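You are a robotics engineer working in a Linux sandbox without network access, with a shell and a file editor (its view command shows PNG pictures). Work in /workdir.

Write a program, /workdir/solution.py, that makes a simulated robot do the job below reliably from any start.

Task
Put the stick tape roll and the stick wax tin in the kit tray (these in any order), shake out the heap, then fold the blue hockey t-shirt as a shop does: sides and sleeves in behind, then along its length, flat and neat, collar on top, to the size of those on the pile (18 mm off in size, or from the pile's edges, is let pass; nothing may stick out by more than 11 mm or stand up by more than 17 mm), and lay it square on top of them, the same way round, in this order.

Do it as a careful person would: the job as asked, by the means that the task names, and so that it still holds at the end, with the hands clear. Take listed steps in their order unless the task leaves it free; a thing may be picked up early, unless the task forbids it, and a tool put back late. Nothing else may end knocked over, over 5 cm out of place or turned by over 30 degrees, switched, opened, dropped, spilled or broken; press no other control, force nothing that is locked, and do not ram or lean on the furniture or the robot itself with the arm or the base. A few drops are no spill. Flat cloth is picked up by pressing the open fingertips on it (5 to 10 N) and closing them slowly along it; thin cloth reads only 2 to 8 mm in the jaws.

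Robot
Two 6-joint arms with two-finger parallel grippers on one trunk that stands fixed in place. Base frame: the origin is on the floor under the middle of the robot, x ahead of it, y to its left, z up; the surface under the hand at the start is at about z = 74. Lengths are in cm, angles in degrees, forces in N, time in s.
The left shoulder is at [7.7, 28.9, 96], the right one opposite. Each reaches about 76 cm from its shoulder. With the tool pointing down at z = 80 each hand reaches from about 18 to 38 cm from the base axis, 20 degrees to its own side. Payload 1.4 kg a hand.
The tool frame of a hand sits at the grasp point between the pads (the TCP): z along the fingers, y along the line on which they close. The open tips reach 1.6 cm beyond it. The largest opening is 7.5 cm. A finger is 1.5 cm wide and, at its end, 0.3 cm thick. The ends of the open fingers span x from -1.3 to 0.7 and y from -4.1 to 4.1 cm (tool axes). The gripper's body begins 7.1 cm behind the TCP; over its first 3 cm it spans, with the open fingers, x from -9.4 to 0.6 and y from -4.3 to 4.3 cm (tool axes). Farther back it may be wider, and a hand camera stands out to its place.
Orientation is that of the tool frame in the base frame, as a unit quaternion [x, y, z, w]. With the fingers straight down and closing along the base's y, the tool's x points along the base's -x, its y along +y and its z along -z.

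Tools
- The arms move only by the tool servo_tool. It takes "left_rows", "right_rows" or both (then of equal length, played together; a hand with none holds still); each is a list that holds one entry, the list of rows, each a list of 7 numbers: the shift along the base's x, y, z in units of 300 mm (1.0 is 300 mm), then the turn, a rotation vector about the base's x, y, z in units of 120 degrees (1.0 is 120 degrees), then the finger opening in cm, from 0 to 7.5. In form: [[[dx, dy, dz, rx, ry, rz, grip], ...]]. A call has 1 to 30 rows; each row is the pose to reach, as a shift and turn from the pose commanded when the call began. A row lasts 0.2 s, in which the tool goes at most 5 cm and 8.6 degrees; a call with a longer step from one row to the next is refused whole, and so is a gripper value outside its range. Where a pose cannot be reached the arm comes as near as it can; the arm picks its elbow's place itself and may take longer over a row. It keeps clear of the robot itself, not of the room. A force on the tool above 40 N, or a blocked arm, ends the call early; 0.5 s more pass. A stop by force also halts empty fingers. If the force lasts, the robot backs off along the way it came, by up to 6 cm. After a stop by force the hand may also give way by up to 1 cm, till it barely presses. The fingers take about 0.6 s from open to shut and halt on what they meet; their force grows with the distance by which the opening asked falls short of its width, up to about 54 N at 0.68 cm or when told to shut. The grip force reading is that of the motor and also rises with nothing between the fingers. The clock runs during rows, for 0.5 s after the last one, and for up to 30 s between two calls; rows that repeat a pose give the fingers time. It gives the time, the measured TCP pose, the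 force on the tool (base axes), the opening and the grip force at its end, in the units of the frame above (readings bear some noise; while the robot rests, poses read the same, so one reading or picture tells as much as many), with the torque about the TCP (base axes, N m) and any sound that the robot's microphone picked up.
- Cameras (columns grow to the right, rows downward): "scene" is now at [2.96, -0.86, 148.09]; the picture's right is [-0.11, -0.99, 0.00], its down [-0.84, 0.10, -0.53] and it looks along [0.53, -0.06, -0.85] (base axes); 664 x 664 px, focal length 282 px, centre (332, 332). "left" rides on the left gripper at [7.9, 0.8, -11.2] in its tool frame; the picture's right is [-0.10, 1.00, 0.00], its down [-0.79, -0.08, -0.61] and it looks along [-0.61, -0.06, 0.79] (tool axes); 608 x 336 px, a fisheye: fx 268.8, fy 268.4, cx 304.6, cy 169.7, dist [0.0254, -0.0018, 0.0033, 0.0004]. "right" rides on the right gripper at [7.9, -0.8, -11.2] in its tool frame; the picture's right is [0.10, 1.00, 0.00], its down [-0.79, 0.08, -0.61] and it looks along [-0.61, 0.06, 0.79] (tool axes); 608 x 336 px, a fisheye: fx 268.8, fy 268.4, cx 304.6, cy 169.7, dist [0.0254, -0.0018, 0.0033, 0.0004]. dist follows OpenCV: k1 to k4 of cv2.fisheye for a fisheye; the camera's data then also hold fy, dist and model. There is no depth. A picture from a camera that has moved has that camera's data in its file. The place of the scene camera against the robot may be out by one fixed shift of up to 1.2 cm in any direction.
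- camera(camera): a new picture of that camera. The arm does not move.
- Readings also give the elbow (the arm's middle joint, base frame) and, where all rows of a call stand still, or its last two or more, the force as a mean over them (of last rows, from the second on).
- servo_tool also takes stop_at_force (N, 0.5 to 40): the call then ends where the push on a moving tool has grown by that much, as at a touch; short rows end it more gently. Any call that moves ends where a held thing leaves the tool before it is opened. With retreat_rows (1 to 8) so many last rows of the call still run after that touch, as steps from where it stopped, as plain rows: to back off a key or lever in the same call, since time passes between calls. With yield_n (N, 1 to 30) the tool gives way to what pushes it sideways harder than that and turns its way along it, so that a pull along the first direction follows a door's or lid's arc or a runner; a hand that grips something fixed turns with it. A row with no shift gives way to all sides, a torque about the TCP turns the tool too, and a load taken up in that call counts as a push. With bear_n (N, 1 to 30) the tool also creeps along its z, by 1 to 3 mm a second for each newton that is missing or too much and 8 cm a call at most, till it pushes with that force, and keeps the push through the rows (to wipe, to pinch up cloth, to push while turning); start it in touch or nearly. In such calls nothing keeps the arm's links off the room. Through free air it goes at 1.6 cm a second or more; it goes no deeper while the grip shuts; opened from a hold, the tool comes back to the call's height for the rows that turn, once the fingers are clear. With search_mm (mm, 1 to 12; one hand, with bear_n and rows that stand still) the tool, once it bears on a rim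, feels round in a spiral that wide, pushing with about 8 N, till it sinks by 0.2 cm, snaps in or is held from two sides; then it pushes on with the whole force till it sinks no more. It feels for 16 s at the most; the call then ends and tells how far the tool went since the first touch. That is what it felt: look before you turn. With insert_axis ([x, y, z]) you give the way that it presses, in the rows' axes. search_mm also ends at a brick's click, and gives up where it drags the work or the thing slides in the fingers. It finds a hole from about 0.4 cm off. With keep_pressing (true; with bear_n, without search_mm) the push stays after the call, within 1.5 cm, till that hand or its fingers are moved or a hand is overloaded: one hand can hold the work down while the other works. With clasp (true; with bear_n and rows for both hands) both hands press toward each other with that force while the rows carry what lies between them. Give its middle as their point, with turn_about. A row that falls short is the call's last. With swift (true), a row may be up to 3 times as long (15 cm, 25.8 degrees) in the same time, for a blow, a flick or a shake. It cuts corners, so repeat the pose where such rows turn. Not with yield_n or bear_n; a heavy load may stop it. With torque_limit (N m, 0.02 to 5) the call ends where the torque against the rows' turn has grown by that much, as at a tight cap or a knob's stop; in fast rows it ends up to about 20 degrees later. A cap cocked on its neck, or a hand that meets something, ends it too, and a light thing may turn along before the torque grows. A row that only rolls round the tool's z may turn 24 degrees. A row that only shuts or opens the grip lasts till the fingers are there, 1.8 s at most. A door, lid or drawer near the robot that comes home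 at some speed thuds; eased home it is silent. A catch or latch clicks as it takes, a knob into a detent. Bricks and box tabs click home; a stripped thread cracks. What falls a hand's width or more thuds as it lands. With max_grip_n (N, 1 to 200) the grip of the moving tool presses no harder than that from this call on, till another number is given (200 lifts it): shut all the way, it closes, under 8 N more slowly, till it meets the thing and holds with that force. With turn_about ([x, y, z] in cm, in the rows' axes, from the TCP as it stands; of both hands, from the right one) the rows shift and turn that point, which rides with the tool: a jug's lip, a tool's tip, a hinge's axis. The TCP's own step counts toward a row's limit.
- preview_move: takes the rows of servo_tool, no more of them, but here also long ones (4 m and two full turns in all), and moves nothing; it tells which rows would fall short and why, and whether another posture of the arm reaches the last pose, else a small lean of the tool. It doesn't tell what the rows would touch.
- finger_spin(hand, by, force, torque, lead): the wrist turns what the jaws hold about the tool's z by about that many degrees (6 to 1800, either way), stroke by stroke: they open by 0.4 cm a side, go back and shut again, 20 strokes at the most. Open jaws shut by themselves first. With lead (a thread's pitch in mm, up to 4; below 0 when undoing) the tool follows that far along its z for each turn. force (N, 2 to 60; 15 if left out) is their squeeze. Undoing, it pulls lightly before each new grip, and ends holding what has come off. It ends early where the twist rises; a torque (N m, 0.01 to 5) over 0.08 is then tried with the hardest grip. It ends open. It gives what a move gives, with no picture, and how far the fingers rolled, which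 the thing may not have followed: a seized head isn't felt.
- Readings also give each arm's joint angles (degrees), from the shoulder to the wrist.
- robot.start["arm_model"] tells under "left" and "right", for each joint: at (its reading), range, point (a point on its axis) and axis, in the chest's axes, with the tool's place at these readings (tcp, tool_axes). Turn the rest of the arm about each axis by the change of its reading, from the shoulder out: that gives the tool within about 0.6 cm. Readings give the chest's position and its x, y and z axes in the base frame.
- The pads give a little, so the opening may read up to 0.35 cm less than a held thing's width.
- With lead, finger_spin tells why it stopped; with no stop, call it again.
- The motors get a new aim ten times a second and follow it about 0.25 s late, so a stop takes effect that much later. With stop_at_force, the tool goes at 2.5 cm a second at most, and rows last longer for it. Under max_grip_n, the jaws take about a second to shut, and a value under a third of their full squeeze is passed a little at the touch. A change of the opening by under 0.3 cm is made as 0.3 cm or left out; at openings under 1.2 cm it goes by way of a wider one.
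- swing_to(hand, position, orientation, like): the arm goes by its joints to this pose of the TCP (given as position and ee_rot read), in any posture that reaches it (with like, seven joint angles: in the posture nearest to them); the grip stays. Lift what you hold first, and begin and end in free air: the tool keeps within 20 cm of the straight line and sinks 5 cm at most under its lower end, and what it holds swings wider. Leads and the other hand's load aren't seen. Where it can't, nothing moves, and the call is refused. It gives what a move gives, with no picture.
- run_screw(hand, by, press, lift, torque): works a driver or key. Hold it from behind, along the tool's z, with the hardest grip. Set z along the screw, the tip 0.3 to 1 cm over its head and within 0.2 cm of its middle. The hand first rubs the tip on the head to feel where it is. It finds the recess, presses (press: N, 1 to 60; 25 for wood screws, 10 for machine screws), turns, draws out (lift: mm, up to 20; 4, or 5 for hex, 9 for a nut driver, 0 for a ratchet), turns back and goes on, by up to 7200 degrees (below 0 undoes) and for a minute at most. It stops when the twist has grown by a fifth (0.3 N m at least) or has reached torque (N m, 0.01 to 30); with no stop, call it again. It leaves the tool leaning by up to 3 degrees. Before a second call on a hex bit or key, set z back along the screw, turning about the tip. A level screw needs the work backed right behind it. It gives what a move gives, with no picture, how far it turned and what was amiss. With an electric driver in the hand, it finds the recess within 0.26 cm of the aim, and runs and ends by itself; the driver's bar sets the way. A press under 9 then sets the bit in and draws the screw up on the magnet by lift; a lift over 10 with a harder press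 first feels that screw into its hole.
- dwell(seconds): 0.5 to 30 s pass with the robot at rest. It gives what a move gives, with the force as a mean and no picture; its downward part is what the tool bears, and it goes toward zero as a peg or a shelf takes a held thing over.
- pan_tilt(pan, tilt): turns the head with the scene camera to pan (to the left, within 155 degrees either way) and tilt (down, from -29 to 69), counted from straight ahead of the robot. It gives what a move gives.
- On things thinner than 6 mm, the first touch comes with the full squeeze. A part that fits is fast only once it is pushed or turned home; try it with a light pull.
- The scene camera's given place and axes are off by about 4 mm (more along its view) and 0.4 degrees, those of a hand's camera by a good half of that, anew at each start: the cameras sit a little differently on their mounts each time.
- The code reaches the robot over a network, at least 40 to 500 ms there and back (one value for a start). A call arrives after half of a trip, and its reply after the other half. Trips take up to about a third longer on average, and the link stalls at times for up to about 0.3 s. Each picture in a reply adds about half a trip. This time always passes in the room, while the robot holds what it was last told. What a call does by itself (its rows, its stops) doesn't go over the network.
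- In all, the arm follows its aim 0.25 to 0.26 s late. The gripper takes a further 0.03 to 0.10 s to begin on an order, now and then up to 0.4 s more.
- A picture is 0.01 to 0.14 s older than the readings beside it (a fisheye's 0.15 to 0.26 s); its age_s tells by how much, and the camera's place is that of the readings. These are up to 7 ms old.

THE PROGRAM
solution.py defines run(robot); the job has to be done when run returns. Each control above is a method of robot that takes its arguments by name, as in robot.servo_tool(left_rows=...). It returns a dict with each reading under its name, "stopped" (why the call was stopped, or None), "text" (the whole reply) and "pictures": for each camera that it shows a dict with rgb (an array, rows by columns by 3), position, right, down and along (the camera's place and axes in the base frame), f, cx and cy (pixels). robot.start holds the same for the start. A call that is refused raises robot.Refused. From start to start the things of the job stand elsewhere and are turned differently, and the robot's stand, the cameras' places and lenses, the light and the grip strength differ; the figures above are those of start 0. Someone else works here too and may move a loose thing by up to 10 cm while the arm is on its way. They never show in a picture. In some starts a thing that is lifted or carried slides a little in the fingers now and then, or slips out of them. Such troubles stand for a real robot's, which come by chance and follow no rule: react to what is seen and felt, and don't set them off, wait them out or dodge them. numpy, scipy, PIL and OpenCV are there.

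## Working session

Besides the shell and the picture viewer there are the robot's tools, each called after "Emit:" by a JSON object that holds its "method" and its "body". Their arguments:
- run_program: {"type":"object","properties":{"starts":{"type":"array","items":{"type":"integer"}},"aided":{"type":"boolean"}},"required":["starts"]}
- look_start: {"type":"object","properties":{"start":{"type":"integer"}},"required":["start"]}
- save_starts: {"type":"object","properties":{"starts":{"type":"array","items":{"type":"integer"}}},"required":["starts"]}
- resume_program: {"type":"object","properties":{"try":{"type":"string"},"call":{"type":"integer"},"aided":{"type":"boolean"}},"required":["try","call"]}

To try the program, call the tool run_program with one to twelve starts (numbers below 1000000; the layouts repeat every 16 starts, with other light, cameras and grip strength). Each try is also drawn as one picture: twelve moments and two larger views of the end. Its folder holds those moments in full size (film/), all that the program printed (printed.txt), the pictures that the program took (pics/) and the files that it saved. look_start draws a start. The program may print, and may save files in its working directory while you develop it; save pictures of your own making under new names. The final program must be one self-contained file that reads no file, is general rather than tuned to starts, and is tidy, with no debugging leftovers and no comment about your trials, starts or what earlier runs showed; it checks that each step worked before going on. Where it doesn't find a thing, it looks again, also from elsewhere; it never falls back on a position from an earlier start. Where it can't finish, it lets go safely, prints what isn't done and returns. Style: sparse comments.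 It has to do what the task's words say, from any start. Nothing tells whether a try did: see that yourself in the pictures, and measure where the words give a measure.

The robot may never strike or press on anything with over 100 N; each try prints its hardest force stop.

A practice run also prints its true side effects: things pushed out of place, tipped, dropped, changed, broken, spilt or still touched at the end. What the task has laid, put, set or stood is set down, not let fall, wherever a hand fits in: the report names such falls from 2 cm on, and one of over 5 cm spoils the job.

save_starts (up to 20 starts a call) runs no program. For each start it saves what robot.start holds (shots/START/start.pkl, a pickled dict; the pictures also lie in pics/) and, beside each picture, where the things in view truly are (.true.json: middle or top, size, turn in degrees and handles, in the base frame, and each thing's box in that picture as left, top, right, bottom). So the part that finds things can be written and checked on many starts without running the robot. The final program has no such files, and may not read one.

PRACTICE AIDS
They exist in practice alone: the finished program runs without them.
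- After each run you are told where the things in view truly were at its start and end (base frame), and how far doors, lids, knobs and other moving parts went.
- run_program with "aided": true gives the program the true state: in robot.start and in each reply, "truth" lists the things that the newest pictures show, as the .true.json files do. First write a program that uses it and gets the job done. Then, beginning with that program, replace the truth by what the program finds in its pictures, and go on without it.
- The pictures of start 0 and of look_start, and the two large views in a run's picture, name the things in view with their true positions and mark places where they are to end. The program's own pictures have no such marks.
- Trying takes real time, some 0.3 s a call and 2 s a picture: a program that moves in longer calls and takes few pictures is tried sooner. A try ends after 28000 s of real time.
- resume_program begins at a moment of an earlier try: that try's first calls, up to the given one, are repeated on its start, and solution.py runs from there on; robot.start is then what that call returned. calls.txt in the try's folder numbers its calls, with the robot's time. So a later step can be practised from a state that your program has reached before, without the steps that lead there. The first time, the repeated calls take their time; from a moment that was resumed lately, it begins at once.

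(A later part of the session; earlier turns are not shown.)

```bash
cd /workdir/dev; cat heap.py
```

```text
# ---------------------------------------------------------------- shaking out

MIDLINE = -2.0
SLEEVES = (1, 2)
SHOULDERS = 28.2
LAYS = ((0, 0, True), (0, 35, False), (-25, 0, False), (42, 0, True))


def shake(A, hands):
    A.play({h: [(A.cmd[h][0] - 9 * k * UP, A.cmd[h][1], 0) for k in (1, 1, 0, 0, 1, 1, 0, 0, 0, 0)] for h in hands}, swift=True)
    check_hold(A, hands)


def rising(start, top):
    return [xyz((start + top) / 2, 0.25 * start[2] + 0.75 * top[2]), top]


def draw_out(A, hand, height=14):
    """Lifts the t-shirt in one hand, shakes it, and trails it over the table toward that hand's own side."""
    top = np.array([max(A.edge + 12, 37), -17 * SIDE[hand], TABLE + 60])
    end = top + (-1, SIDE[hand] * (50 - 0.5 * (height - 14)), height - 60)
    A.park(OTHER[hand])
    carry(A, {hand: (rising(A.tip(hand), top), tool(radial(hand, top)))}, 4.5)
    shake(A, [hand])
    carry(A, {hand: (rising(top, end), tool(radial(hand, end)))}, 4.0)


def take_corner(A, hand, mask, corner, opening=3.4, thick=0.6):
    inward = inward_at(mask, corner)
    return pinch(A, hand, corner + (1.0 + 0.4 * opening) * inward, heading(inward), inward, mask, opening, thick, slack=90)


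def reaches(A, hand, mask, corner):
    p = corner + 2.4 * inward_at(mask, corner)
    return p[0] > A.edge + 1 and not crowding((A.tray, A.pile), p, 3) and stance(A, hand, p, radial(hand, p), 30)[1] is not None


def take_tail(A, hand):
    """The end that the other hand has trailed is the corner of the t-shirt farthest from its hold."""
    mask, hold = A.scene().cloth(), A.felt_tip(OTHER[hand])[:2]
    corners = sorted(corners_of(mask), key=lambda p: -norm(p - hold))
    tail = next((p for p in corners[:3] if norm(p - hold) > 15 and reaches(A, hand, mask, p)), None)
    facts(A, 'streak'); log('  tail', hand, tail, np.array(corners[:3]).ravel())  # DEV
    if tail is None:
        raise Trouble('no corner has come out')
    take_corner(A, hand, mask, tail)


def abreast(span, way, twist=0, pitch=0):
    """Paths for hands that stay span apart. way: (x, height)."""
    return {h: ([np.array([x, MIDLINE + s * span / 2, TABLE + z]) for x, z in way], tool(s * twist, pitch)) for h, s in SIDE.items()}


def stretch(A):
    """Raises the t-shirt between the hands, draws it taut and shakes it. Returns the hands' distance."""
    place = [(50, 44)]
    least = min(44, norm(A.felt_tip('left') - A.felt_tip('right')) - 1)
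    carry(A, {h: (rising(A.tip(h), p), R) for h, ((p,), R) in abreast(least, place).items()}, 4.0)
    A.glide(abreast(62, place), 1.0, stop_at_force=9)
    span = float(norm(A.felt_tip('left') - A.felt_tip('right')))
    log('TAUT', span, bool(A.last['stopped']), A.width('left'), A.width('right'))  # DEV
    carry(A, abreast(span - 4, place))
    shake(A, SIDE)
    facts(A, 'taut', True)  # DEV
    return span


def hang_anew(A, hand, height=22):
    """One hand keeps its hold, and the other takes the corner that then hangs lowest. Returns that other hand."""
    set_down(A, [h for h in SIDE if h != hand and holds(A, h)], 44)
    draw_out(A, hand, height)
    take_tail(A, OTHER[hand])
    return OTHER[hand]


def take_two_corners(A, mask):
    """Lifts the heap by its rim, and works from there to one corner and on to another."""
    centre = GRID[mask].mean(0)
    rim = sorted([*corners_of(mask), *to_base(max(contours(mask), key=len)[::20, 0])], key=lambda p: -norm(p - centre))
    hand, p = next(((h, p) for p in rim for h in sorted(SIDE, key=lambda h: stretch_to(h, p)) if reaches(A, h, mask, p)), (None, None))
    if hand is None:
        raise Trouble('the t-shirt is out of reach')
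    take_corner(A, hand, mask, p, 4.5, 1.5)
    hang_anew(A, hand, 14)
    set_down(A, [hand], 6)
    return hang_anew(A, OTHER[hand])


def shift_for(hand, p):
    """How far the t-shirt has to be drawn toward the hand's side for it to reach p."""
    return next((d for d in range(0, 30, 2) if stretch_to(hand, p + [-0.25 * d, SIDE[hand] * d]) < 62), 30)


def next_corner(A, view):
    """The hand that is to change its hold, the place of its next corner, and whether the print is up if that is the second sleeve.

    Held by a sleeve and the opposite hem corner, the t-shirt shows its other sleeve, and which side is up."""
    mask = view.cloth()
    printed = print_area(view, mask) > 8
    misfit, held, corners = fit_halves(mask, view.plan('seen', TABLE + 0.6), *(A.felt_tip(h)[:2] - A.offset[h] for h in SIDE))
    facts(A, 'across'); log('ACROSS misfit', misfit, 'print', print_area(view, mask), 'held', np.ravel(held), [(p.round().tolist(), round(float(c), 1)) for p, c in corners], 'hands', *(A.felt_tip(h)[:2] - A.offset[h] for h in SIDE))  # DEV
    options = []
    if misfit < 2.4:
        at = {h: next((k for k in range(4) if norm(CORNERS[k] - p) < 7), None) for h, p in zip(SIDE, held)}
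        if None not in at.values() and abs(at['left'] - at['right']) == 2:
            hand = next(h for h in SIDE if (at[h] in SLEEVES) == printed)
            return hand, next(corners[k][0] for k in SLEEVES if k not in at.values()), 'print' if printed else 'back'
        for hand, kept in zip(SIDE, held[::-1]):
            for k, (p, clear) in enumerate(corners):
                j, shift = at[OTHER[hand]], shift_for(hand, p)
                if clear > 2.5 and k not in at.values() and shift <= 22:
                    worth = 0 if j is None else 100 + 10 * (k not in SLEEVES) if abs(j - k) == 2 else 50
                    options.append((worth + norm(CORNERS[k] - kept) / 10 - 0.3 * shift + 0.3 * min(clear, 10), hand, p))
    if options:
        worth, hand, p = max(options, key=lambda o: o[0])
        return hand, p, 'diagonal' if worth > 80 else 'corner'
    p = max(corners_of(mask), key=lambda p: p[0])
    return min(SIDE, key=lambda h: stretch_to(h, p)), p, 'corner'


def change_hold(A, hand, p):
    """The hand lets go and takes the corner at p."""
    shift = min(shift_for(hand, p), 22)
    move = np.array([max(-0.25 * shift, 23 - A.tip(hand)[0]), SIDE[hand] * shift, 0])
    if shift:
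        nudge(A, {h: move for h in SIDE}, 3.0)
    set_down(A, [hand])
    A.park(hand)
    mask, p = A.scene().cloth(), p + 0.7 * move[:2]
    options = [q for q in corners_of(mask)[:7] if reaches(A, hand, mask, q)]
    facts(A, 'change'); log('CHANGE', hand, 'shift', shift, p, np.ravel(options))  # DEV
    if not options:
        raise Trouble('no corner has come out')
    take_corner(A, hand, mask, min(enumerate(options), key=lambda o: norm(o[1] - p) + 0.7 * o[0])[1], 3.0, 0.4)


def lay_doubled(A, hand):
    """Changes holds till the t-shirt lies doubled with the back of its yoke up. Returns the yoke's frame."""
    x = max(A.edge + 5, 31)
    for _ in range(10):
        span, prospect = stretch(A), None
        if span > 43:
            carry(A, abreast(span - 2, [(72, 42), (70, 34), (x + 6, 8), (x, 3.5)]), 4.0)
            hand, p, prospect = next_corner(A, A.scene())
            log('CHOICE', hand, p, prospect)  # DEV
            if prospect == 'back':
                return free_yoke(A, OTHER[hand], p)
            change_hold(A, hand, p)
        if prospect != 'diagonal':
            hand = hang_anew(A, hand)
    raise Trouble('the shoulders do not come out')


def free_yoke(A, hand, far_tip):
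    """The hand draws its sleeve off the shoulder, and both let go."""
    s = SIDE[hand]
    nudge(A, {hand: np.array([max(-7.0, 22 - A.tip(hand)[0]), s * 1.0, 1.0]), OTHER[hand]: np.array([-2.0, s * 1.0, 0])}, 2.5)
    let_go(A, {h: (0, 0) for h in SIDE}, 4.0)
    A.park()
    return Frame(Frame(far_tip, s * 40)(-38.6, s * 27.4), s * 40)


def draw_over_edge(A, end, twist, pitch, gather):
    """Shakes the t-shirt by its shoulders, hangs it over the table's edge, and draws it up onto its print.

    With gather, the hands draw together as the sleeves touch down, which leaves those lying outward."""
    x, span = max(A.edge - 5, 21), SHOULDERS - 1
    carry(A, {h: (rising(A.tip(h), p), R) for h, ((p,), R) in abreast(span, [(44, 50)], twist, pitch).items()}, 4.5)
    shake(A, SIDE)
    facts(A, 'hung', True)  # DEV
    down = [(x + 2, 48), (x, 42), (x, 18.5)]
    if gather:
        carry(A, abreast(span, down + [(A.edge + 11, 17)], twist), 4.5)
        carry(A, abreast(span, [(A.edge + 15, 13)], twist, pitch), 2.5)
        facts(A, 'above', True)  # DEV
        carry(A, abreast(13, [(A.edge + 20, 2.0)], twist, pitch), 2.0)
    else:
        carry(A, abreast(span, down, twist), 4.5)
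        carry(A, abreast(span, [(A.edge + 7, 3.5)], twist, pitch), 4.0)
    facts(A, 'landed', True)  # DEV
    carry(A, abreast(SHOULDERS, [(end, 2.3)], max(twist, 0)), 3.0)


def spread(A, view, mask, F):
    """Takes both shoulders and lays the t-shirt out, in one way after another till both sleeves show."""
    holds_at = {h: F(43.8, s * 14.6) for h, s in SIDE.items()}
    near, far = sorted(SIDE, key=lambda h: holds_at[h][0])
    for h in (near, far) if holds_at[near][0] > A.edge + 0.5 else (far,):
        pinch(A, h, holds_at[h], F.yaw, -dirv(F.yaw + SIDE[h] * 27), mask, 3.0, 0.4, 0.08, yoke=F)
        log('HELD', h, F.local(A.felt_tip(h)[:2] - A.offset[h]), yaw_of(A.cmd[h][1]) - F.yaw, 'pitch', pitch_of(A.cmd[h][1]))  # DEV
    if not holds(A, near):
        nudge(A, {far: np.array([7.0, 4.0 * SIDE[far], 1.5])})
        let_go(A, {far: (0, 0)})
        return Frame(F.o + [6.0, 3.5 * SIDE[far]], F.yaw)
    G = Frame((max(A.edge - 2, 22.5), MIDLINE), 0)
    end = G.o[0] + 44.5
    lays = LAYS
    lays = OPT.get('ways', lays)  # DEV
    for lay in lays:
        draw_over_edge(A, end, *lay)
        mask = A.scene().cloth(0.4)
        G = fit_body(mask, G, ~overhang(A))[0]
        shown = {h: sleeve_end(mask, G, s)[1] for h, s in SIDE.items()}
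        facts(A, 'laid'); state(A, 'left', 'laid'); state(A, 'right', 'laid'); log('LAID', lay, G.o, G.yaw, np.array(list(shown.values())), 'collar', collar_rise(mask, G))  # DEV
        if lays.index(lay) + 1 < OPT.get('least', 0) and not COUNT.get('laid'): continue  # DEV
        if max(shown.values()) > 3.3:
            break
    COUNT['laid'] = COUNT.get('laid', 0) + 1  # DEV
    carry(A, abreast(SHOULDERS, [(end, 6.5), (end - 1.5, 2.3), (end, 2.1)], max(lay[0], 0)), 1.5)
    facts(A, 'hopped', True)  # DEV
    if min(shown.values()) < 4.5 < max(shown.values()) + 1.5:
        return sweep_out(A, min(SIDE, key=shown.get), G)
    let_go(A, {h: (1.5, 0) for h in SIDE})
    return G


def sweep_out(A, hand, F):
    """Lifts a shoulder till its sleeve hangs free, and lays it down inward, so that the sleeve trails out and can be taken."""
    s = SIDE[hand]
    let_go(A, {OTHER[hand]: (1.5, 0)})
    A.park(OTHER[hand])
    way = [F(a, s * b, z) + xyz(A.offset[hand], 0) for a, b, z in ((42, 15, 9), (40, 18.5, 16), (40.5, 16, 12), (41.5, 5.5, 3.3))]
    carry(A, {hand: (way, None)}, 2.5)
    facts(A, 'sweep', True); state(A, hand, 'sweep')  # DEV
    let_go(A, {hand: (0, 0)})
    A.park()
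    mask = A.scene().cloth(0.4)
    facts(A, 'swept'); log('SWEPT', hand, [F.local(sleeve_end(mask, F, k, 0.55 if k == s else 0.15)[0]) for k in (1, -1)])  # DEV
    return tug_sleeves(A, None, mask, F, hand)


def draw_apart(A, F, places):
    """Draws the two held points to their places on the open t-shirt."""
    ends = {h: F(a, SIDE[h] * (b + 0.5), A.floor[h] + 1.8) + xyz(A.offset[h], 0) for h, (a, b) in places.items()}
    nudge(A, {h: to_height(A, h, 1.8) for h in SIDE})
    A.glide({h: ([ends[h]], A.cmd[h][1]) for h in SIDE}, 1.0, stop_at_force=16)
    facts(A, 'apart', True); state(A, 'left', 'apart'); state(A, 'right', 'apart')  # DEV
    let_go(A, {h: 2.0 * s * F.v for h, s in SIDE.items()})
    return F


def tug_sleeves(A, view, mask, F, swept=None):
    for h, s in SIDE.items():
        take_corner(A, h, mask, sleeve_end(mask, F, s, 0.55 if h == swept else 0.15)[0], 2.8, 0.4)
    return draw_apart(A, F, {h: (37.6, 24.1) for h in SIDE})


def tug_hem(A, view, mask, F):
    places = {}
    for h, s in SIDE.items():
        H = fit_part(mask, F, (6, s * 18))
        pinch(A, h, hem_hold(A, H, s), F.yaw + s * 25, 0.2 * F.u - 0.8 * s * F.v, mask, slack=50)
        places[h] = np.abs(H.local(A.felt_tip(h)[:2] - A.offset[h]))
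    return draw_apart(A, F, places)


def lay_again(A, view, mask, F):
    """Takes the t-shirt, which lies open but not flat, by a sleeve and the opposite hem corner."""
    if clear_tray(A):
        return F
    hand = max(SIDE, key=lambda h: sleeve_end(mask, F, SIDE[h])[1])
    s = SIDE[hand]
    take_corner(A, hand, mask, sleeve_end(mask, F, s)[0], 3.0, 0.4)
    pinch(A, OTHER[hand], hem_hold(A, fit_part(mask, F, (6, -s * 18)), -s), F.yaw - s * 25, 0.2 * F.u + 0.8 * s * F.v, mask, slack=50)
    return lay_doubled(A, hand)


def shake_out(A, view, mask, _):
    if clear_tray(A):
        return None
    return lay_doubled(A, take_two_corners(A, mask))


def recover(A):
    """Gets whatever the hands still hold back onto the table."""
    holding = [h for h in SIDE if holds(A, h)]
    empty = [h for h in SIDE if h not in holding]
    if any(A.felt_tip(h)[2] > TABLE + 15 or A.felt_tip(h)[0] < A.edge for h in holding):
        empty, holding = empty + holding[1:], holding[:1]
        A.play({h: [(*A.cmd[h], 4.0)] * 2 for h in empty})
        try:
            draw_out(A, holding[0])
        except Trouble:
            pass
    set_down(A, holding)
    A.play({h: [(*A.cmd[h], 4.0)] for h in SIDE})
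```

```bash
cd /workdir/dev; cat vis.py
```

```text
# ---------------------------------------------------------------- seeing

RES = 0.25
BOX = (8.0, 100.0, -110.0, 60.0)
GRID = np.stack(np.broadcast_arrays(np.arange(BOX[1], BOX[0], -RES)[:, None], np.arange(BOX[3], BOX[2], -RES)[None, :]), -1)
RING = dirv(np.arange(0, 360, 15))
FINGER = ((1.7, (-1.4, 0.6), (-0.25, 0.5)), (-4.5, (-5.5, 0.7), (-0.3, 2.2)), (-7.1, (-7.0, 0.7), (-0.3, 2.2)))


def to_cell(p):
    p = np.asarray(p, float)
    return np.stack([(BOX[3] - p[..., 1]) / RES, (BOX[1] - p[..., 0]) / RES], -1)


def to_base(c):
    c = np.asarray(c, float)
    return np.stack([BOX[1] - c[..., 1] * RES, BOX[3] - c[..., 0] * RES], -1)


def sample(img, uv, border=0):
    uv = np.asarray(uv, np.float32)
    flat = uv.reshape(-1, uv.shape[-2], 2)
    out = cv2.remap(img.astype(np.float32), flat[..., 0].copy(), flat[..., 1].copy(), cv2.INTER_LINEAR, borderValue=border)
    return out.reshape(uv.shape[:-1] + img.shape[2:])


def disc(r):
    return cv2.getStructuringElement(cv2.MORPH_ELLIPSE, (2 * r + 1, 2 * r + 1))


def grown(mask, r):
    return (cv2.dilate if r > 0 else cv2.erode)(mask.astype(np.uint8), disc(abs(r))) > 0


def closed(mask, r):
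    return grown(grown(mask, r), -r)


def opened(mask, r):
    return grown(grown(mask, -r), r)


def blobs(mask):
    n, labels, stats, _ = cv2.connectedComponentsWithStats(mask.astype(np.uint8))
    return [labels == i for i in sorted(range(1, n), key=lambda i: -stats[i, 4])[:12]]


def contours(mask):
    return cv2.findContours(mask.astype(np.uint8), cv2.RETR_EXTERNAL, cv2.CHAIN_APPROX_NONE)[0]


def filled(mask):
    return cv2.drawContours(np.zeros(mask.shape, np.uint8), contours(mask), -1, 1, -1) > 0


def area(mask):
    return float(mask.sum()) * RES ** 2


def outside_by(mask):
    """Distance of each cell from the mask's outline in cm, below 0 within it."""
    far = [cv2.distanceTransform(m.astype(np.uint8), cv2.DIST_L2, 5) for m in (~mask, mask)]
    return (far[0] - far[1] + mask - 0.5) * RES


class View:
    """A picture, its colours taken relative to the table's and sorted into the things of the job."""

    def __init__(self, pic, arms=None, fingers=None, white=None):
        self.pic = pic
        img = cv2.GaussianBlur(pic['rgb'].astype(np.float32), (0, 0), 0.7)
        hidden = self.behind_fingers(*fingers) if fingers else self.behind_arms(arms or {})
        top = sample(img * ~hidden[..., None], self.pixel(xyz(GRID[60:280:4, ::4], TABLE))).reshape(-1, 3)
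        pale = top[(top.min(1) > 0.62 * top.max(1)) & (top.max(1) > 70)]
        if len(pale) > 60:
            white = np.median(pale[pale.sum(1) >= np.percentile(pale.sum(1), 40)], axis=0)
        self.white = np.full(3, 180.0) if white is None else white
        self.colour = img / self.white.astype(np.float32)
        r, g, b = np.moveaxis(self.colour, -1, 0)
        hi, lo = self.colour.max(-1), self.colour.min(-1)
        self.masks = {
            'blue': (b > 1.5 * r + 0.02) & (b > 1.27 * g),
            'teal': (g > 1.08 * r + 0.06) & (b < 1.2 * g) & (b > 0.7 * g) & ~hidden,
            'yellow': (b < 0.55 * g) & (g > 0.62 * r) & (r > 0.45),
            'red': (r > 1.7 * g + 0.03) & (r > 1.7 * b),
            'dark': (hi < 0.45) & (b < 1.35 * r + 0.02) & (r < 1.7 * g + 0.03) & ~hidden,
            'pale': (lo > 0.55) & (lo > 0.78 * hi) & ~hidden,
            'seen': ~hidden}
        if fingers:
            self.masks['seen'] &= ~grown(opened(self.masks['dark'], 6), 4)

    def pixel(self, P):
        pic = self.pic
        x, y, z = ((np.asarray(P, float) - pic['position']) @ pic[axis] for axis in ('right', 'down', 'along'))
        scale = 1 / np.maximum(z, 1.0)
        if pic.get('model') == 'fisheye':
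            r = np.maximum(np.hypot(x, y), 1e-9)
            t = np.arctan2(r, z)
            scale = t * (1 + sum(k * t ** (2 * i + 2) for i, k in enumerate(pic['dist']))) / r
        return np.stack([pic['cx'] + pic['f'] * x * scale, pic['cy'] + pic.get('fy', pic['f']) * y * scale], -1) - 0.5

    def covered(self, corners):
        out = np.zeros(self.pic['rgb'].shape[:2], np.uint8)
        return cv2.fillConvexPoly(out, cv2.convexHull(np.round(self.pixel(corners)).astype(np.int32)), 1) > 0

    def behind_arms(self, arms):
        out = np.zeros(self.pic['rgb'].shape[:2], bool)
        for hand, pose in arms.items():
            balls = []
            for centre, r in zip(skeleton(hand, *pose), np.minimum(GIRTH, 5.0) + 1.0):
                across = unit(np.cross(centre - self.pic['position'], self.pic['down']))
                balls.append(centre + r * RING @ [across, unit(np.cross(centre - self.pic['position'], across))])
            for i, j in ((0, 1), (1, 4), (10, 4), (4, 5), (5, 6), (6, 8), (6, 9)):
                out |= self.covered(np.concatenate([balls[i], balls[j]]))
        return out

    def behind_fingers(self, p, R, opening):
        body = [(x, y, z) for x, z in ((-9.4, -6.8), (0.8, -6.8), (0.8, -12.0)) for y in np.linspace(-5, 5, 7)]
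        out = self.covered(p + np.array(body) @ R.T)
        for s in (-1, 1):
            finger = [(x, s * (opening / 2 + t), z) for z, xs, ts in FINGER for x in xs for t in ts]
            out |= self.covered(p + np.array(finger) @ R.T)
        v, u = np.indices(out.shape)
        return out | (np.hypot(u - self.pic['cx'], v - self.pic['cy']) > 1.08 * self.pic['f'])

    def plan(self, name, z=TABLE):
        """A mask seen from above, for things at the height z."""
        return sample(self.masks[name], self.pixel(xyz(GRID, z))) > 0.5

    def cloth(self, height=0.6):
        parts = blobs(opened(self.plan('blue', TABLE + height), 1))
        if not parts or area(parts[0]) < 30:
            raise Trouble('the blue t-shirt is not in view')
        return filled(parts[0])

    def packet(self):
        """The folded t-shirt, together with its print where that comes up to its edge."""
        return filled(closed(self.cloth(1.2), 8))

    def fit_solid(self, inside, shape, start, spread, outside=None):
        """Moves a convex solid, shape(parameters) -> corners, till its silhouette covers the inside pixels best."""
        gain = inside.astype(np.float32) - (self.masks['pale'] & ~inside if outside is None else outside)

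        def silhouette(q):
            return cv2.convexHull(self.pixel(shape(q)).astype(np.float32))[:, 0]

        def score(q):
            hull = silhouette(q)
            lo = np.clip(np.floor(hull.min(0)).astype(int) - 1, 0, gain.shape[::-1])
            hi = np.clip(np.ceil(hull.max(0)).astype(int) + 2, 0, gain.shape[::-1])
            if min(hi - lo) < 2:
                return -1e9
            m = np.zeros((hi - lo)[::-1] * 3, np.uint8)
            cv2.fillConvexPoly(m, np.round(((hull - lo) * 3 + 1) * 16).astype(np.int32), 255, shift=4)
            m = cv2.resize(m, None, fx=1 / 3, fy=1 / 3, interpolation=cv2.INTER_AREA)
            return float((m * gain[lo[1]:hi[1], lo[0]:hi[0]]).sum()) / 255

        q, best = climb(score, start, spread)
        return q, best / max(cv2.contourArea(silhouette(q)), 1.0)


ROUND = {'tape roll': ('dark', 5.7), 'wax tin': ('teal', 5.0)}
ROUND_TOP = TABLE + 2.5
TRAY = (18.0, 13.0)
PILE = (23.4, 20.4)
PILE_TOP = 4.1


def box_corners(F, size, heights):
    return np.array([F(a * size[0] / 2, b * size[1] / 2, h) for a in (-1, 1) for b in (-1, 1) for h in heights])


def distance_to_box(F, size, p):
    d = np.abs(F.local(p)) - np.array(size) / 2
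    return norm(np.maximum(d, 0)) + np.minimum(d.max(-1), 0)


def find_round(view, name, where):
    colour, size = ROUND[name]
    heights = (ROUND_TOP - 0.8 if colour == 'teal' else TABLE, ROUND_TOP)
    mask = view.plan(colour, ROUND_TOP - 0.6) & where

    def solid(q, extra=0.0):
        return np.concatenate([xyz(q + RING * (size / 2 + extra), z) for z in heights])

    found = []
    for m in blobs(opened(filled(closed(mask, 4)), 2)):
        if 0.3 < area(m) / (math.pi * size ** 2 / 4) < 4:
            inside = filled(closed(view.masks[colour] & view.covered(solid(GRID[m].mean(0), 3.0)), 3))
            q, cover = view.fit_solid(inside, solid, GRID[m].mean(0), (0.5, 0.5))
            around = inside[view.covered(solid(q, 2.0)) & ~view.covered(solid(q, 0.8))]
            found.append((cover - around.sum() / max(len(around), 1), tuple(q)))
    if found and max(found)[0] > 0.45:
        return np.array(max(found)[1])
    return find_rim(view, where, size / 2) if colour == 'teal' else None


def find_rim(view, where, radius):
    """A tin that lies on its lid shows only an arc of the lid's colour."""
    for part in blobs(view.plan('teal', TABLE + 0.5) & where)[:1]:
        arc = GRID[part]
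        start = arc.mean(0) + 0.85 * radius * unit(arc.mean(0) - view.pic['position'][:2])
        q, score = climb(lambda q: -np.abs(norm(arc - q) - radius).mean() - 0.03 * norm(q - start) ** 2, start, (0.5, 0.5))
        if score > -0.45 and area(part) > 0.8:
            return q


def find_tray(view, where, near=None):
    mask = view.plan('yellow', TABLE + 2) & where
    if near is not None:
        mask &= norm(GRID - near.o) < 24
    parts = [m for m in blobs(mask) if area(m) > 4]
    if sum(map(area, parts)) < 50:
        return None
    c = np.concatenate([GRID[m] for m in parts if norm(GRID[m].mean(0) - GRID[parts[0]].mean(0)) < 16]).mean(0)
    starts = [(*c, a) for a in range(0, 180, 30)] if near is None else [(*near.o, near.yaw), (*c, near.yaw)]
    fits = [view.fit_solid(view.masks['yellow'], lambda q: box_corners(Frame(q, q[2]), TRAY, (0, 3.5)), s, (1.5, 1.5, 8))
            for s in starts]
    q = max(fits, key=lambda f: f[1])[0]
    return Frame(q, q[2])


def find_pile(view):
    """The middle of the top t-shirt, heading toward its collar: the print is widest at that end."""
    parts = blobs(opened(view.plan('red', TABLE + PILE_TOP), 2))
    if not parts or area(filled(parts[0])) < 300:
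        return None
    top = filled(parts[0])
    corners = cv2.boxPoints(cv2.minAreaRect(GRID[top].astype(np.float32)))
    axes = [Frame(GRID[top].mean(0), heading(corners[1] - corners[0]) + k) for k in (0, 90, 180, 270)]
    motif = GRID[grown(top, -6) & ~view.plan('red', TABLE + PILE_TOP)]
    if len(motif) < 50:
        return None

    def widening(F):
        a, b = F.local(motif).T
        return np.corrcoef(a, np.abs(b - b.mean()))[0, 1] + a.mean() / 5

    F = max(axes, key=widening)
    inside = filled(view.masks['red'] & view.covered(box_corners(F, (30, 30), (0, PILE_TOP))))
    q, _ = view.fit_solid(inside, lambda q: box_corners(Frame(q, q[2]), PILE, (PILE_TOP - 1.5, PILE_TOP - 0.4)),
                          (*F.o, F.yaw), (0.6, 0.6, 3))
    return Frame(q, wrap(q[2]))


def find_table(view):
    """x just within the table's front edge, and y of its left end."""
    top, x, y = view.plan('pale') | view.plan('blue'), GRID[:, 0, 0], GRID[0, :, 1]
    edge = x[np.argmax((top[:, np.abs(y + 7) < 20].mean(1) < 0.3) & (x < 40))] + 1.0
    return float(edge), float(y[np.argmax(top[(x > edge + 2) & (x < 80)].mean(0) > 0.4)])


HALF_SHIRT = np.array([(0, 18.25), (29.3, 18.2), (28, 21.8), (38.6, 27.4), (45.2, 14.8), (49.7, 5.7)])
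SHIRT = np.concatenate([HALF_SHIRT, [(48.4, 0)], HALF_SHIRT[::-1] * [1, -1]])
MIDDLE = 24.8


def drawn(polygon):
    cells = np.round(to_cell(polygon) * 16).astype(np.int32)
    return cv2.fillPoly(np.zeros(GRID.shape[:2], np.uint8), [cells], 1, shift=4) > 0


def outline_fit(mask, rim, starts, seen=True, stay=0.0):
    """Lays the points rim, given in a frame, on the mask's outline. Returns that frame and their mean distance."""
    field, middle = np.where(seen, outside_by(mask), 0.4), rim.mean(0)
    starts = [np.array([*F(*middle), F.yaw]) for F in starts]

    def misfit(q):
        return np.abs(sample(field, to_cell(Frame(q, q[2])(*(rim - middle).T)), 9)).mean()

    first = min(starts, key=misfit)
    q, _ = climb(lambda q: -misfit(q) - stay * norm((q - first) * [1, 1, 0.2]) ** 2, first, (1, 1, 4))
    return Frame(Frame(q, q[2])(*-middle), q[2]), float(misfit(q))


def fit_shirt(mask, folded=0, near=None, seen=True):
    """The frame at the middle of the hem, heading toward the collar, and the misfit.

    folded names the side that is turned in: 1 for the left, -1 for the right."""
    rim, centre = through([*SHIRT, SHIRT[0]], 1.0), GRID[mask].mean(0)
    yaws = range(-180, 180, 10) if near is None else near + np.arange(-20, 21, 5)
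    return outline_fit(mask, rim[folded * rim[:, 1] < 7], [Frame(Frame(centre, a)(-MIDDLE, 4 * folded), a) for a in yaws], seen)


def fit_part(mask, F, near):
    """The t-shirt's frame as the stretch of its outline round the point near has it."""
    rim = through([*SHIRT, SHIRT[0]], 0.7)
    return outline_fit(mask, rim[norm(rim - near) < 10], [F], stay=0.01)[0]


def fit_yoke(mask, guess, s, seen=True):
    """The t-shirt's frame as the outline from one shoulder to the far cuff on the side s has it, and the misfit."""
    rim = through([*SHIRT, SHIRT[0]], 0.7)
    rim = rim[(rim[:, 0] > 34) & (s * rim[:, 1] > -15)]
    starts = [Frame(Frame(guess(44 + a, b), guess.yaw + turn)(-44, 0), guess.yaw + turn)
              for a in range(-6, 7, 2) for b in range(-6, 7, 2) for turn in range(-18, 19, 6)]
    return outline_fit(mask, rim, starts, seen)


def fit_body(mask, guess, seen):
    """The t-shirt's frame as its outline has it without the sleeves."""
    rim = through([*SHIRT, SHIRT[0]], 1.0)
    return outline_fit(mask, rim[(rim[:, 0] < 24) | (rim[:, 0] > 47)], [guess], seen)


def sleeve_end(mask, F, s, ahead=0.15):
    """The point of the sleeve on the side s that is farthest out, and by how much it clears the body."""
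    a, b = F.local(GRID[mask]).T
    out = np.argsort(np.where((a > 27) & (a < 43.5 + 10 * ahead), s * b + ahead * a, -99))[-6:]
    return GRID[mask][out].mean(0), float(np.mean(s * b[out]) - np.max(s * b[np.abs(a - 18) < 4], initial=0))


def collar_rise(mask, F):
    """How far the collar stands out beyond the shoulders: next to nothing if the yoke is tucked under."""
    a, b = F.local(GRID[mask]).T
    return float(np.mean([np.max(a[np.abs(b - 6 * s) < 2.5], initial=0) - np.max(a[np.abs(b - 14 * s) < 0.5], initial=0) for s in (1, -1)]))


def corners_of(mask):
    """Where the outline juts out, the sharpest first."""
    rim = max(contours(mask), key=len)[:, 0]
    share = cv2.GaussianBlur(mask.astype(np.float32), (0, 0), 1.8 / RES)[rim[:, 1], rim[:, 0]]
    rim, found = to_base(rim), []
    for i in np.argsort(share):
        if share[i] < 0.44 and share[i] <= share[norm(rim - rim[i]) < 2].min() and all(norm(rim[i] - p) > 3 for p in found):
            found.append(rim[i])
    return found


def inward_at(mask, p):
    return unit(GRID[mask & (norm(GRID - p) < 5)].mean(0) - p)


def print_area(view, mask, height=0.6):
    return area(grown(mask, -3) & ~view.plan('blue', TABLE + height) & view.plan('seen', TABLE + height))


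def unevenness(view, F, length):
    """How much the shading varies toward the collar's end of the folded t-shirt."""
    a, b = np.meshgrid(np.arange(-1, 27, 0.125), np.arange(-13, 13, 0.125), indexing='ij')
    uv = view.pixel(F(a, b, 1.8))
    zone = grown(sample(view.masks['blue'], uv) > 0.9, -7) & (a > 15) & (a < length - 2.5)
    return float(cv2.GaussianBlur(np.log(sample(view.colour[..., 2], uv) + 0.01), (0, 0), 2)[zone].std())


def oblong(points, yaw):
    """The frame at the middle of the near end, the length, and the two sides' offsets at nine stations."""
    for _ in range(3):
        F = Frame(points.mean(0), yaw)
        a, b = F.local(points).T
        lo, hi = np.percentile(a, [1, 99])
        stations = lo + (hi - lo) * np.linspace(0.1, 0.9, 9)
        sides = np.array([np.percentile(b[np.argsort(np.abs(a - t))[:300]], [0, 100]) for t in stations])
        slope, mid = np.polyfit(stations, sides.mean(1), 1)
        yaw += math.degrees(math.atan(slope))
    lanes = mid + np.linspace(-0.4, 0.4, 9) * np.median(np.diff(sides))
    lo, hi = np.median([np.percentile(a[np.argsort(np.abs(b - t))[:400]], [0, 100]) for t in lanes], 0)
    return Frame(F(lo, mid), yaw), hi - lo, sides - mid


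def cloth_ends(view, starts, way, height, far):
    """How far the cloth goes from each start along the direction way; nan where its outline is not in view."""
    out = np.arange(-4, far, 0.1)
    uv = view.pixel(xyz(starts[:, None] + out[:, None] * way, TABLE + height))
    blue, seen = (sample(view.masks[name], uv) > 0.5 for name in ('blue', 'seen'))
    ends = len(out) - np.argmax(blue[:, ::-1], 1)
    return np.array([out[i] if 5 < i < len(out) - 6 and row[i - 3:i + 6].all() else np.nan for i, row in zip(ends, seen)])


def middling(values, least=2):
    values = values[~np.isnan(values)]
    return float(np.median(values)) if len(values) >= least else None


def hem_width(view, F):
    return sum(middling(cloth_ends(view, F(np.arange(4.0, 10), np.zeros(6)), s * F.v, 0.4, 24)) or 18.2 for s in SIDE.values())


def fit_packet(view, guess, size, ground):
    """The middle of the folded t-shirt, which lies over the heights ground(points)."""
    rim = through(np.array([(1, 1), (1, -1), (-1, -1), (-1, 1), (1, 1)]) * np.array(size) / 2, 3.0)

    def solid(q):
        points = Frame(q, q[2])(*rim.T)
        return np.concatenate([xyz(points, TABLE + ground(points) + h) for h in (0.7, 2.4)])

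    blue = (opened(view.masks['blue'], 1) & grown(view.covered(solid((*guess.o, guess.yaw))), 20)).astype(np.uint8)
    if not blue.any():
        return guess, 0.0
    hull = cv2.fillConvexPoly(blue, cv2.convexHull(cv2.findNonZero(blue)), 1) > 0
    inside = hull & ~view.masks['red'] | filled(view.masks['blue'])
    outside = ~inside & (view.masks['seen'] | view.masks['red'])
    q, cover = max((view.fit_solid(inside, solid, (*guess.o, guess.yaw + d), (1.5, 1.5, 5), outside) for d in (-12, 0, 12)),
                   key=lambda f: f[1])
    return Frame(q, q[2]), cover


def shift_of_outline(view, mask, at, guess, height):
    """How far the hand's camera sees the cloth's outline near at from where the mask has it, and the misfit."""
    blue = view.plan('blue', TABLE + height)
    rim = GRID[blue & ~grown(blue, -1) & grown(view.plan('seen', TABLE + height), -2) & grown(opened(~blue, 3), 2)]
    rim = rim[norm(rim - at - guess) < 13]
    if len(rim) < 20:
        return guess, 0.0 if area(blue & (norm(GRID - at - guess) < 6)) > 50 else 9.0
    field, weight = outside_by(mask), np.exp(-norm(rim - at - guess) ** 2 / 60)

    def misfit(q):
        moved = Frame(at, q[2])(*((rim - at - q[:2]) * (1 + q[3])).T)
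        return float(np.minimum(np.abs(sample(field, to_cell(moved), 9) + RES / 2), 1.5) @ weight / weight.sum())

    def score(q):
        return -misfit(q) - 0.01 * norm(q[:2] - guess) ** 2 - 0.003 * q[2] ** 2 - 10 * q[3] ** 2

    q, _ = max((climb(score, (*(guess + d), 0, 0), (0.5, 0.5, 2, 0.03), 4) for d in (0, *RING[::4] * 1.6)), key=lambda f: f[1])
    return q[:2], misfit(q)


def find_seam(view, F, s, height):
    """How far along the top of the shoulder on the side s, toward the neck, its dark seam is from where F has it."""
    edge = Frame(F(45.2, s * 14.8), F.yaw + 180 + s * 27)
    along, depth = np.arange(-6.0, 6.0, 0.06), np.arange(1.0, 4.6, 0.2)[:, None]
    found = [(0.07, None)]
    for slant in np.arange(0, 0.6, 0.06):
        uv = view.pixel(edge(depth + 0 * along, s * (along - slant * depth - 0.03 * depth ** 2), height))
        shade = np.where(sample(view.masks['blue'] & view.masks['seen'], uv) > 0.9, np.log(sample(view.colour[..., 2], uv) + 0.01), np.nan)
        dip = np.median(np.nan_to_num(np.minimum(shade[:, :-14], shade[:, 14:]) - shade[:, 7:-7]), 0)
        found.append((dip.max(), along[7 + dip.argmax()]))
    return max(found, key=lambda f: f[0])[1]


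CORNERS = SHIRT[[0, 3, -4, -1]]


def fit_halves(mask, seen, left, right):
    """Explains the outline of the t-shirt that lies doubled along the line between two hands.

    Returns the misfit, the two held points of the t-shirt, and for each of its corners the place and how far it lies clear."""
    line, rim, field = Frame(left, heading(right - left)), through([*SHIRT, SHIRT[0]], 1.5), outside_by(mask)
    span = norm(right - left)
    outline = to_base(max(contours(mask), key=len)[::6, 0])
    outline = outline[(line.local(outline)[:, 1] > 5) & (sample(grown(seen, -4), to_cell(outline)) > 0.5)]

    def laid(points, held, slack):
        t, h = Frame(held[0], heading(held[1] - held[0])).local(points).T
        length = norm(held[1] - held[0])
        return line(t + (span - length) / 2 + slack[2], np.maximum(np.abs(h) - np.where(h > 0, *slack[:2]), 0)), h

    def misfit(held, slack):
        points = laid(rim, held, slack)[0]
        stray = np.clip(sample(field, to_cell(points)), 0, 6) * (sample(seen, to_cell(points)) > 0.5)
        return float(2 * stray.mean() + np.minimum(norm(outline[:, None] - points).min(1), 6).mean())

    def refined(held, slack):
        def cost(q):
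            return (misfit(q[:4].reshape(2, 2), q[4:]) + 0.02 * norm(q[:4] - held.ravel()) ** 2
                    + 0.01 * norm(q[4:] - [5, 5, 0]) ** 2)

        q, score = climb(lambda q: -cost(q), [*held.ravel(), *slack], [1] * 7, 2)
        return -score, q[:4].reshape(2, 2), q[4:]

    if len(outline) < 12:
        return 9.0, None, []
    pairs = [np.array([p, q]) for p in rim[rim[:, 1] >= 0] for q in rim if 0 < norm(p - q) - span < 7]
    tried = sorted(((held, (lost, lost, 0)) for held in pairs for lost in (3.5, 7)), key=lambda o: misfit(*o))
    cost, held, slack = min((refined(*o) for o in tried[:12]), key=lambda f: f[0], default=(9.0, None, None))
    if held is None:
        return cost, None, []
    points, sides = laid(rim, held, slack)
    corners = []
    for p, h in zip(*laid(CORNERS, held, slack)):
        other = filled(drawn(points[sides * h < 0])) if (sides * h < 0).sum() > 2 else np.zeros_like(mask)
        corners.append((p, min(float(sample(outside_by(other), to_cell(p[None]))[0]), line.local(p)[1] - 3)))
    return cost, held, corners
```

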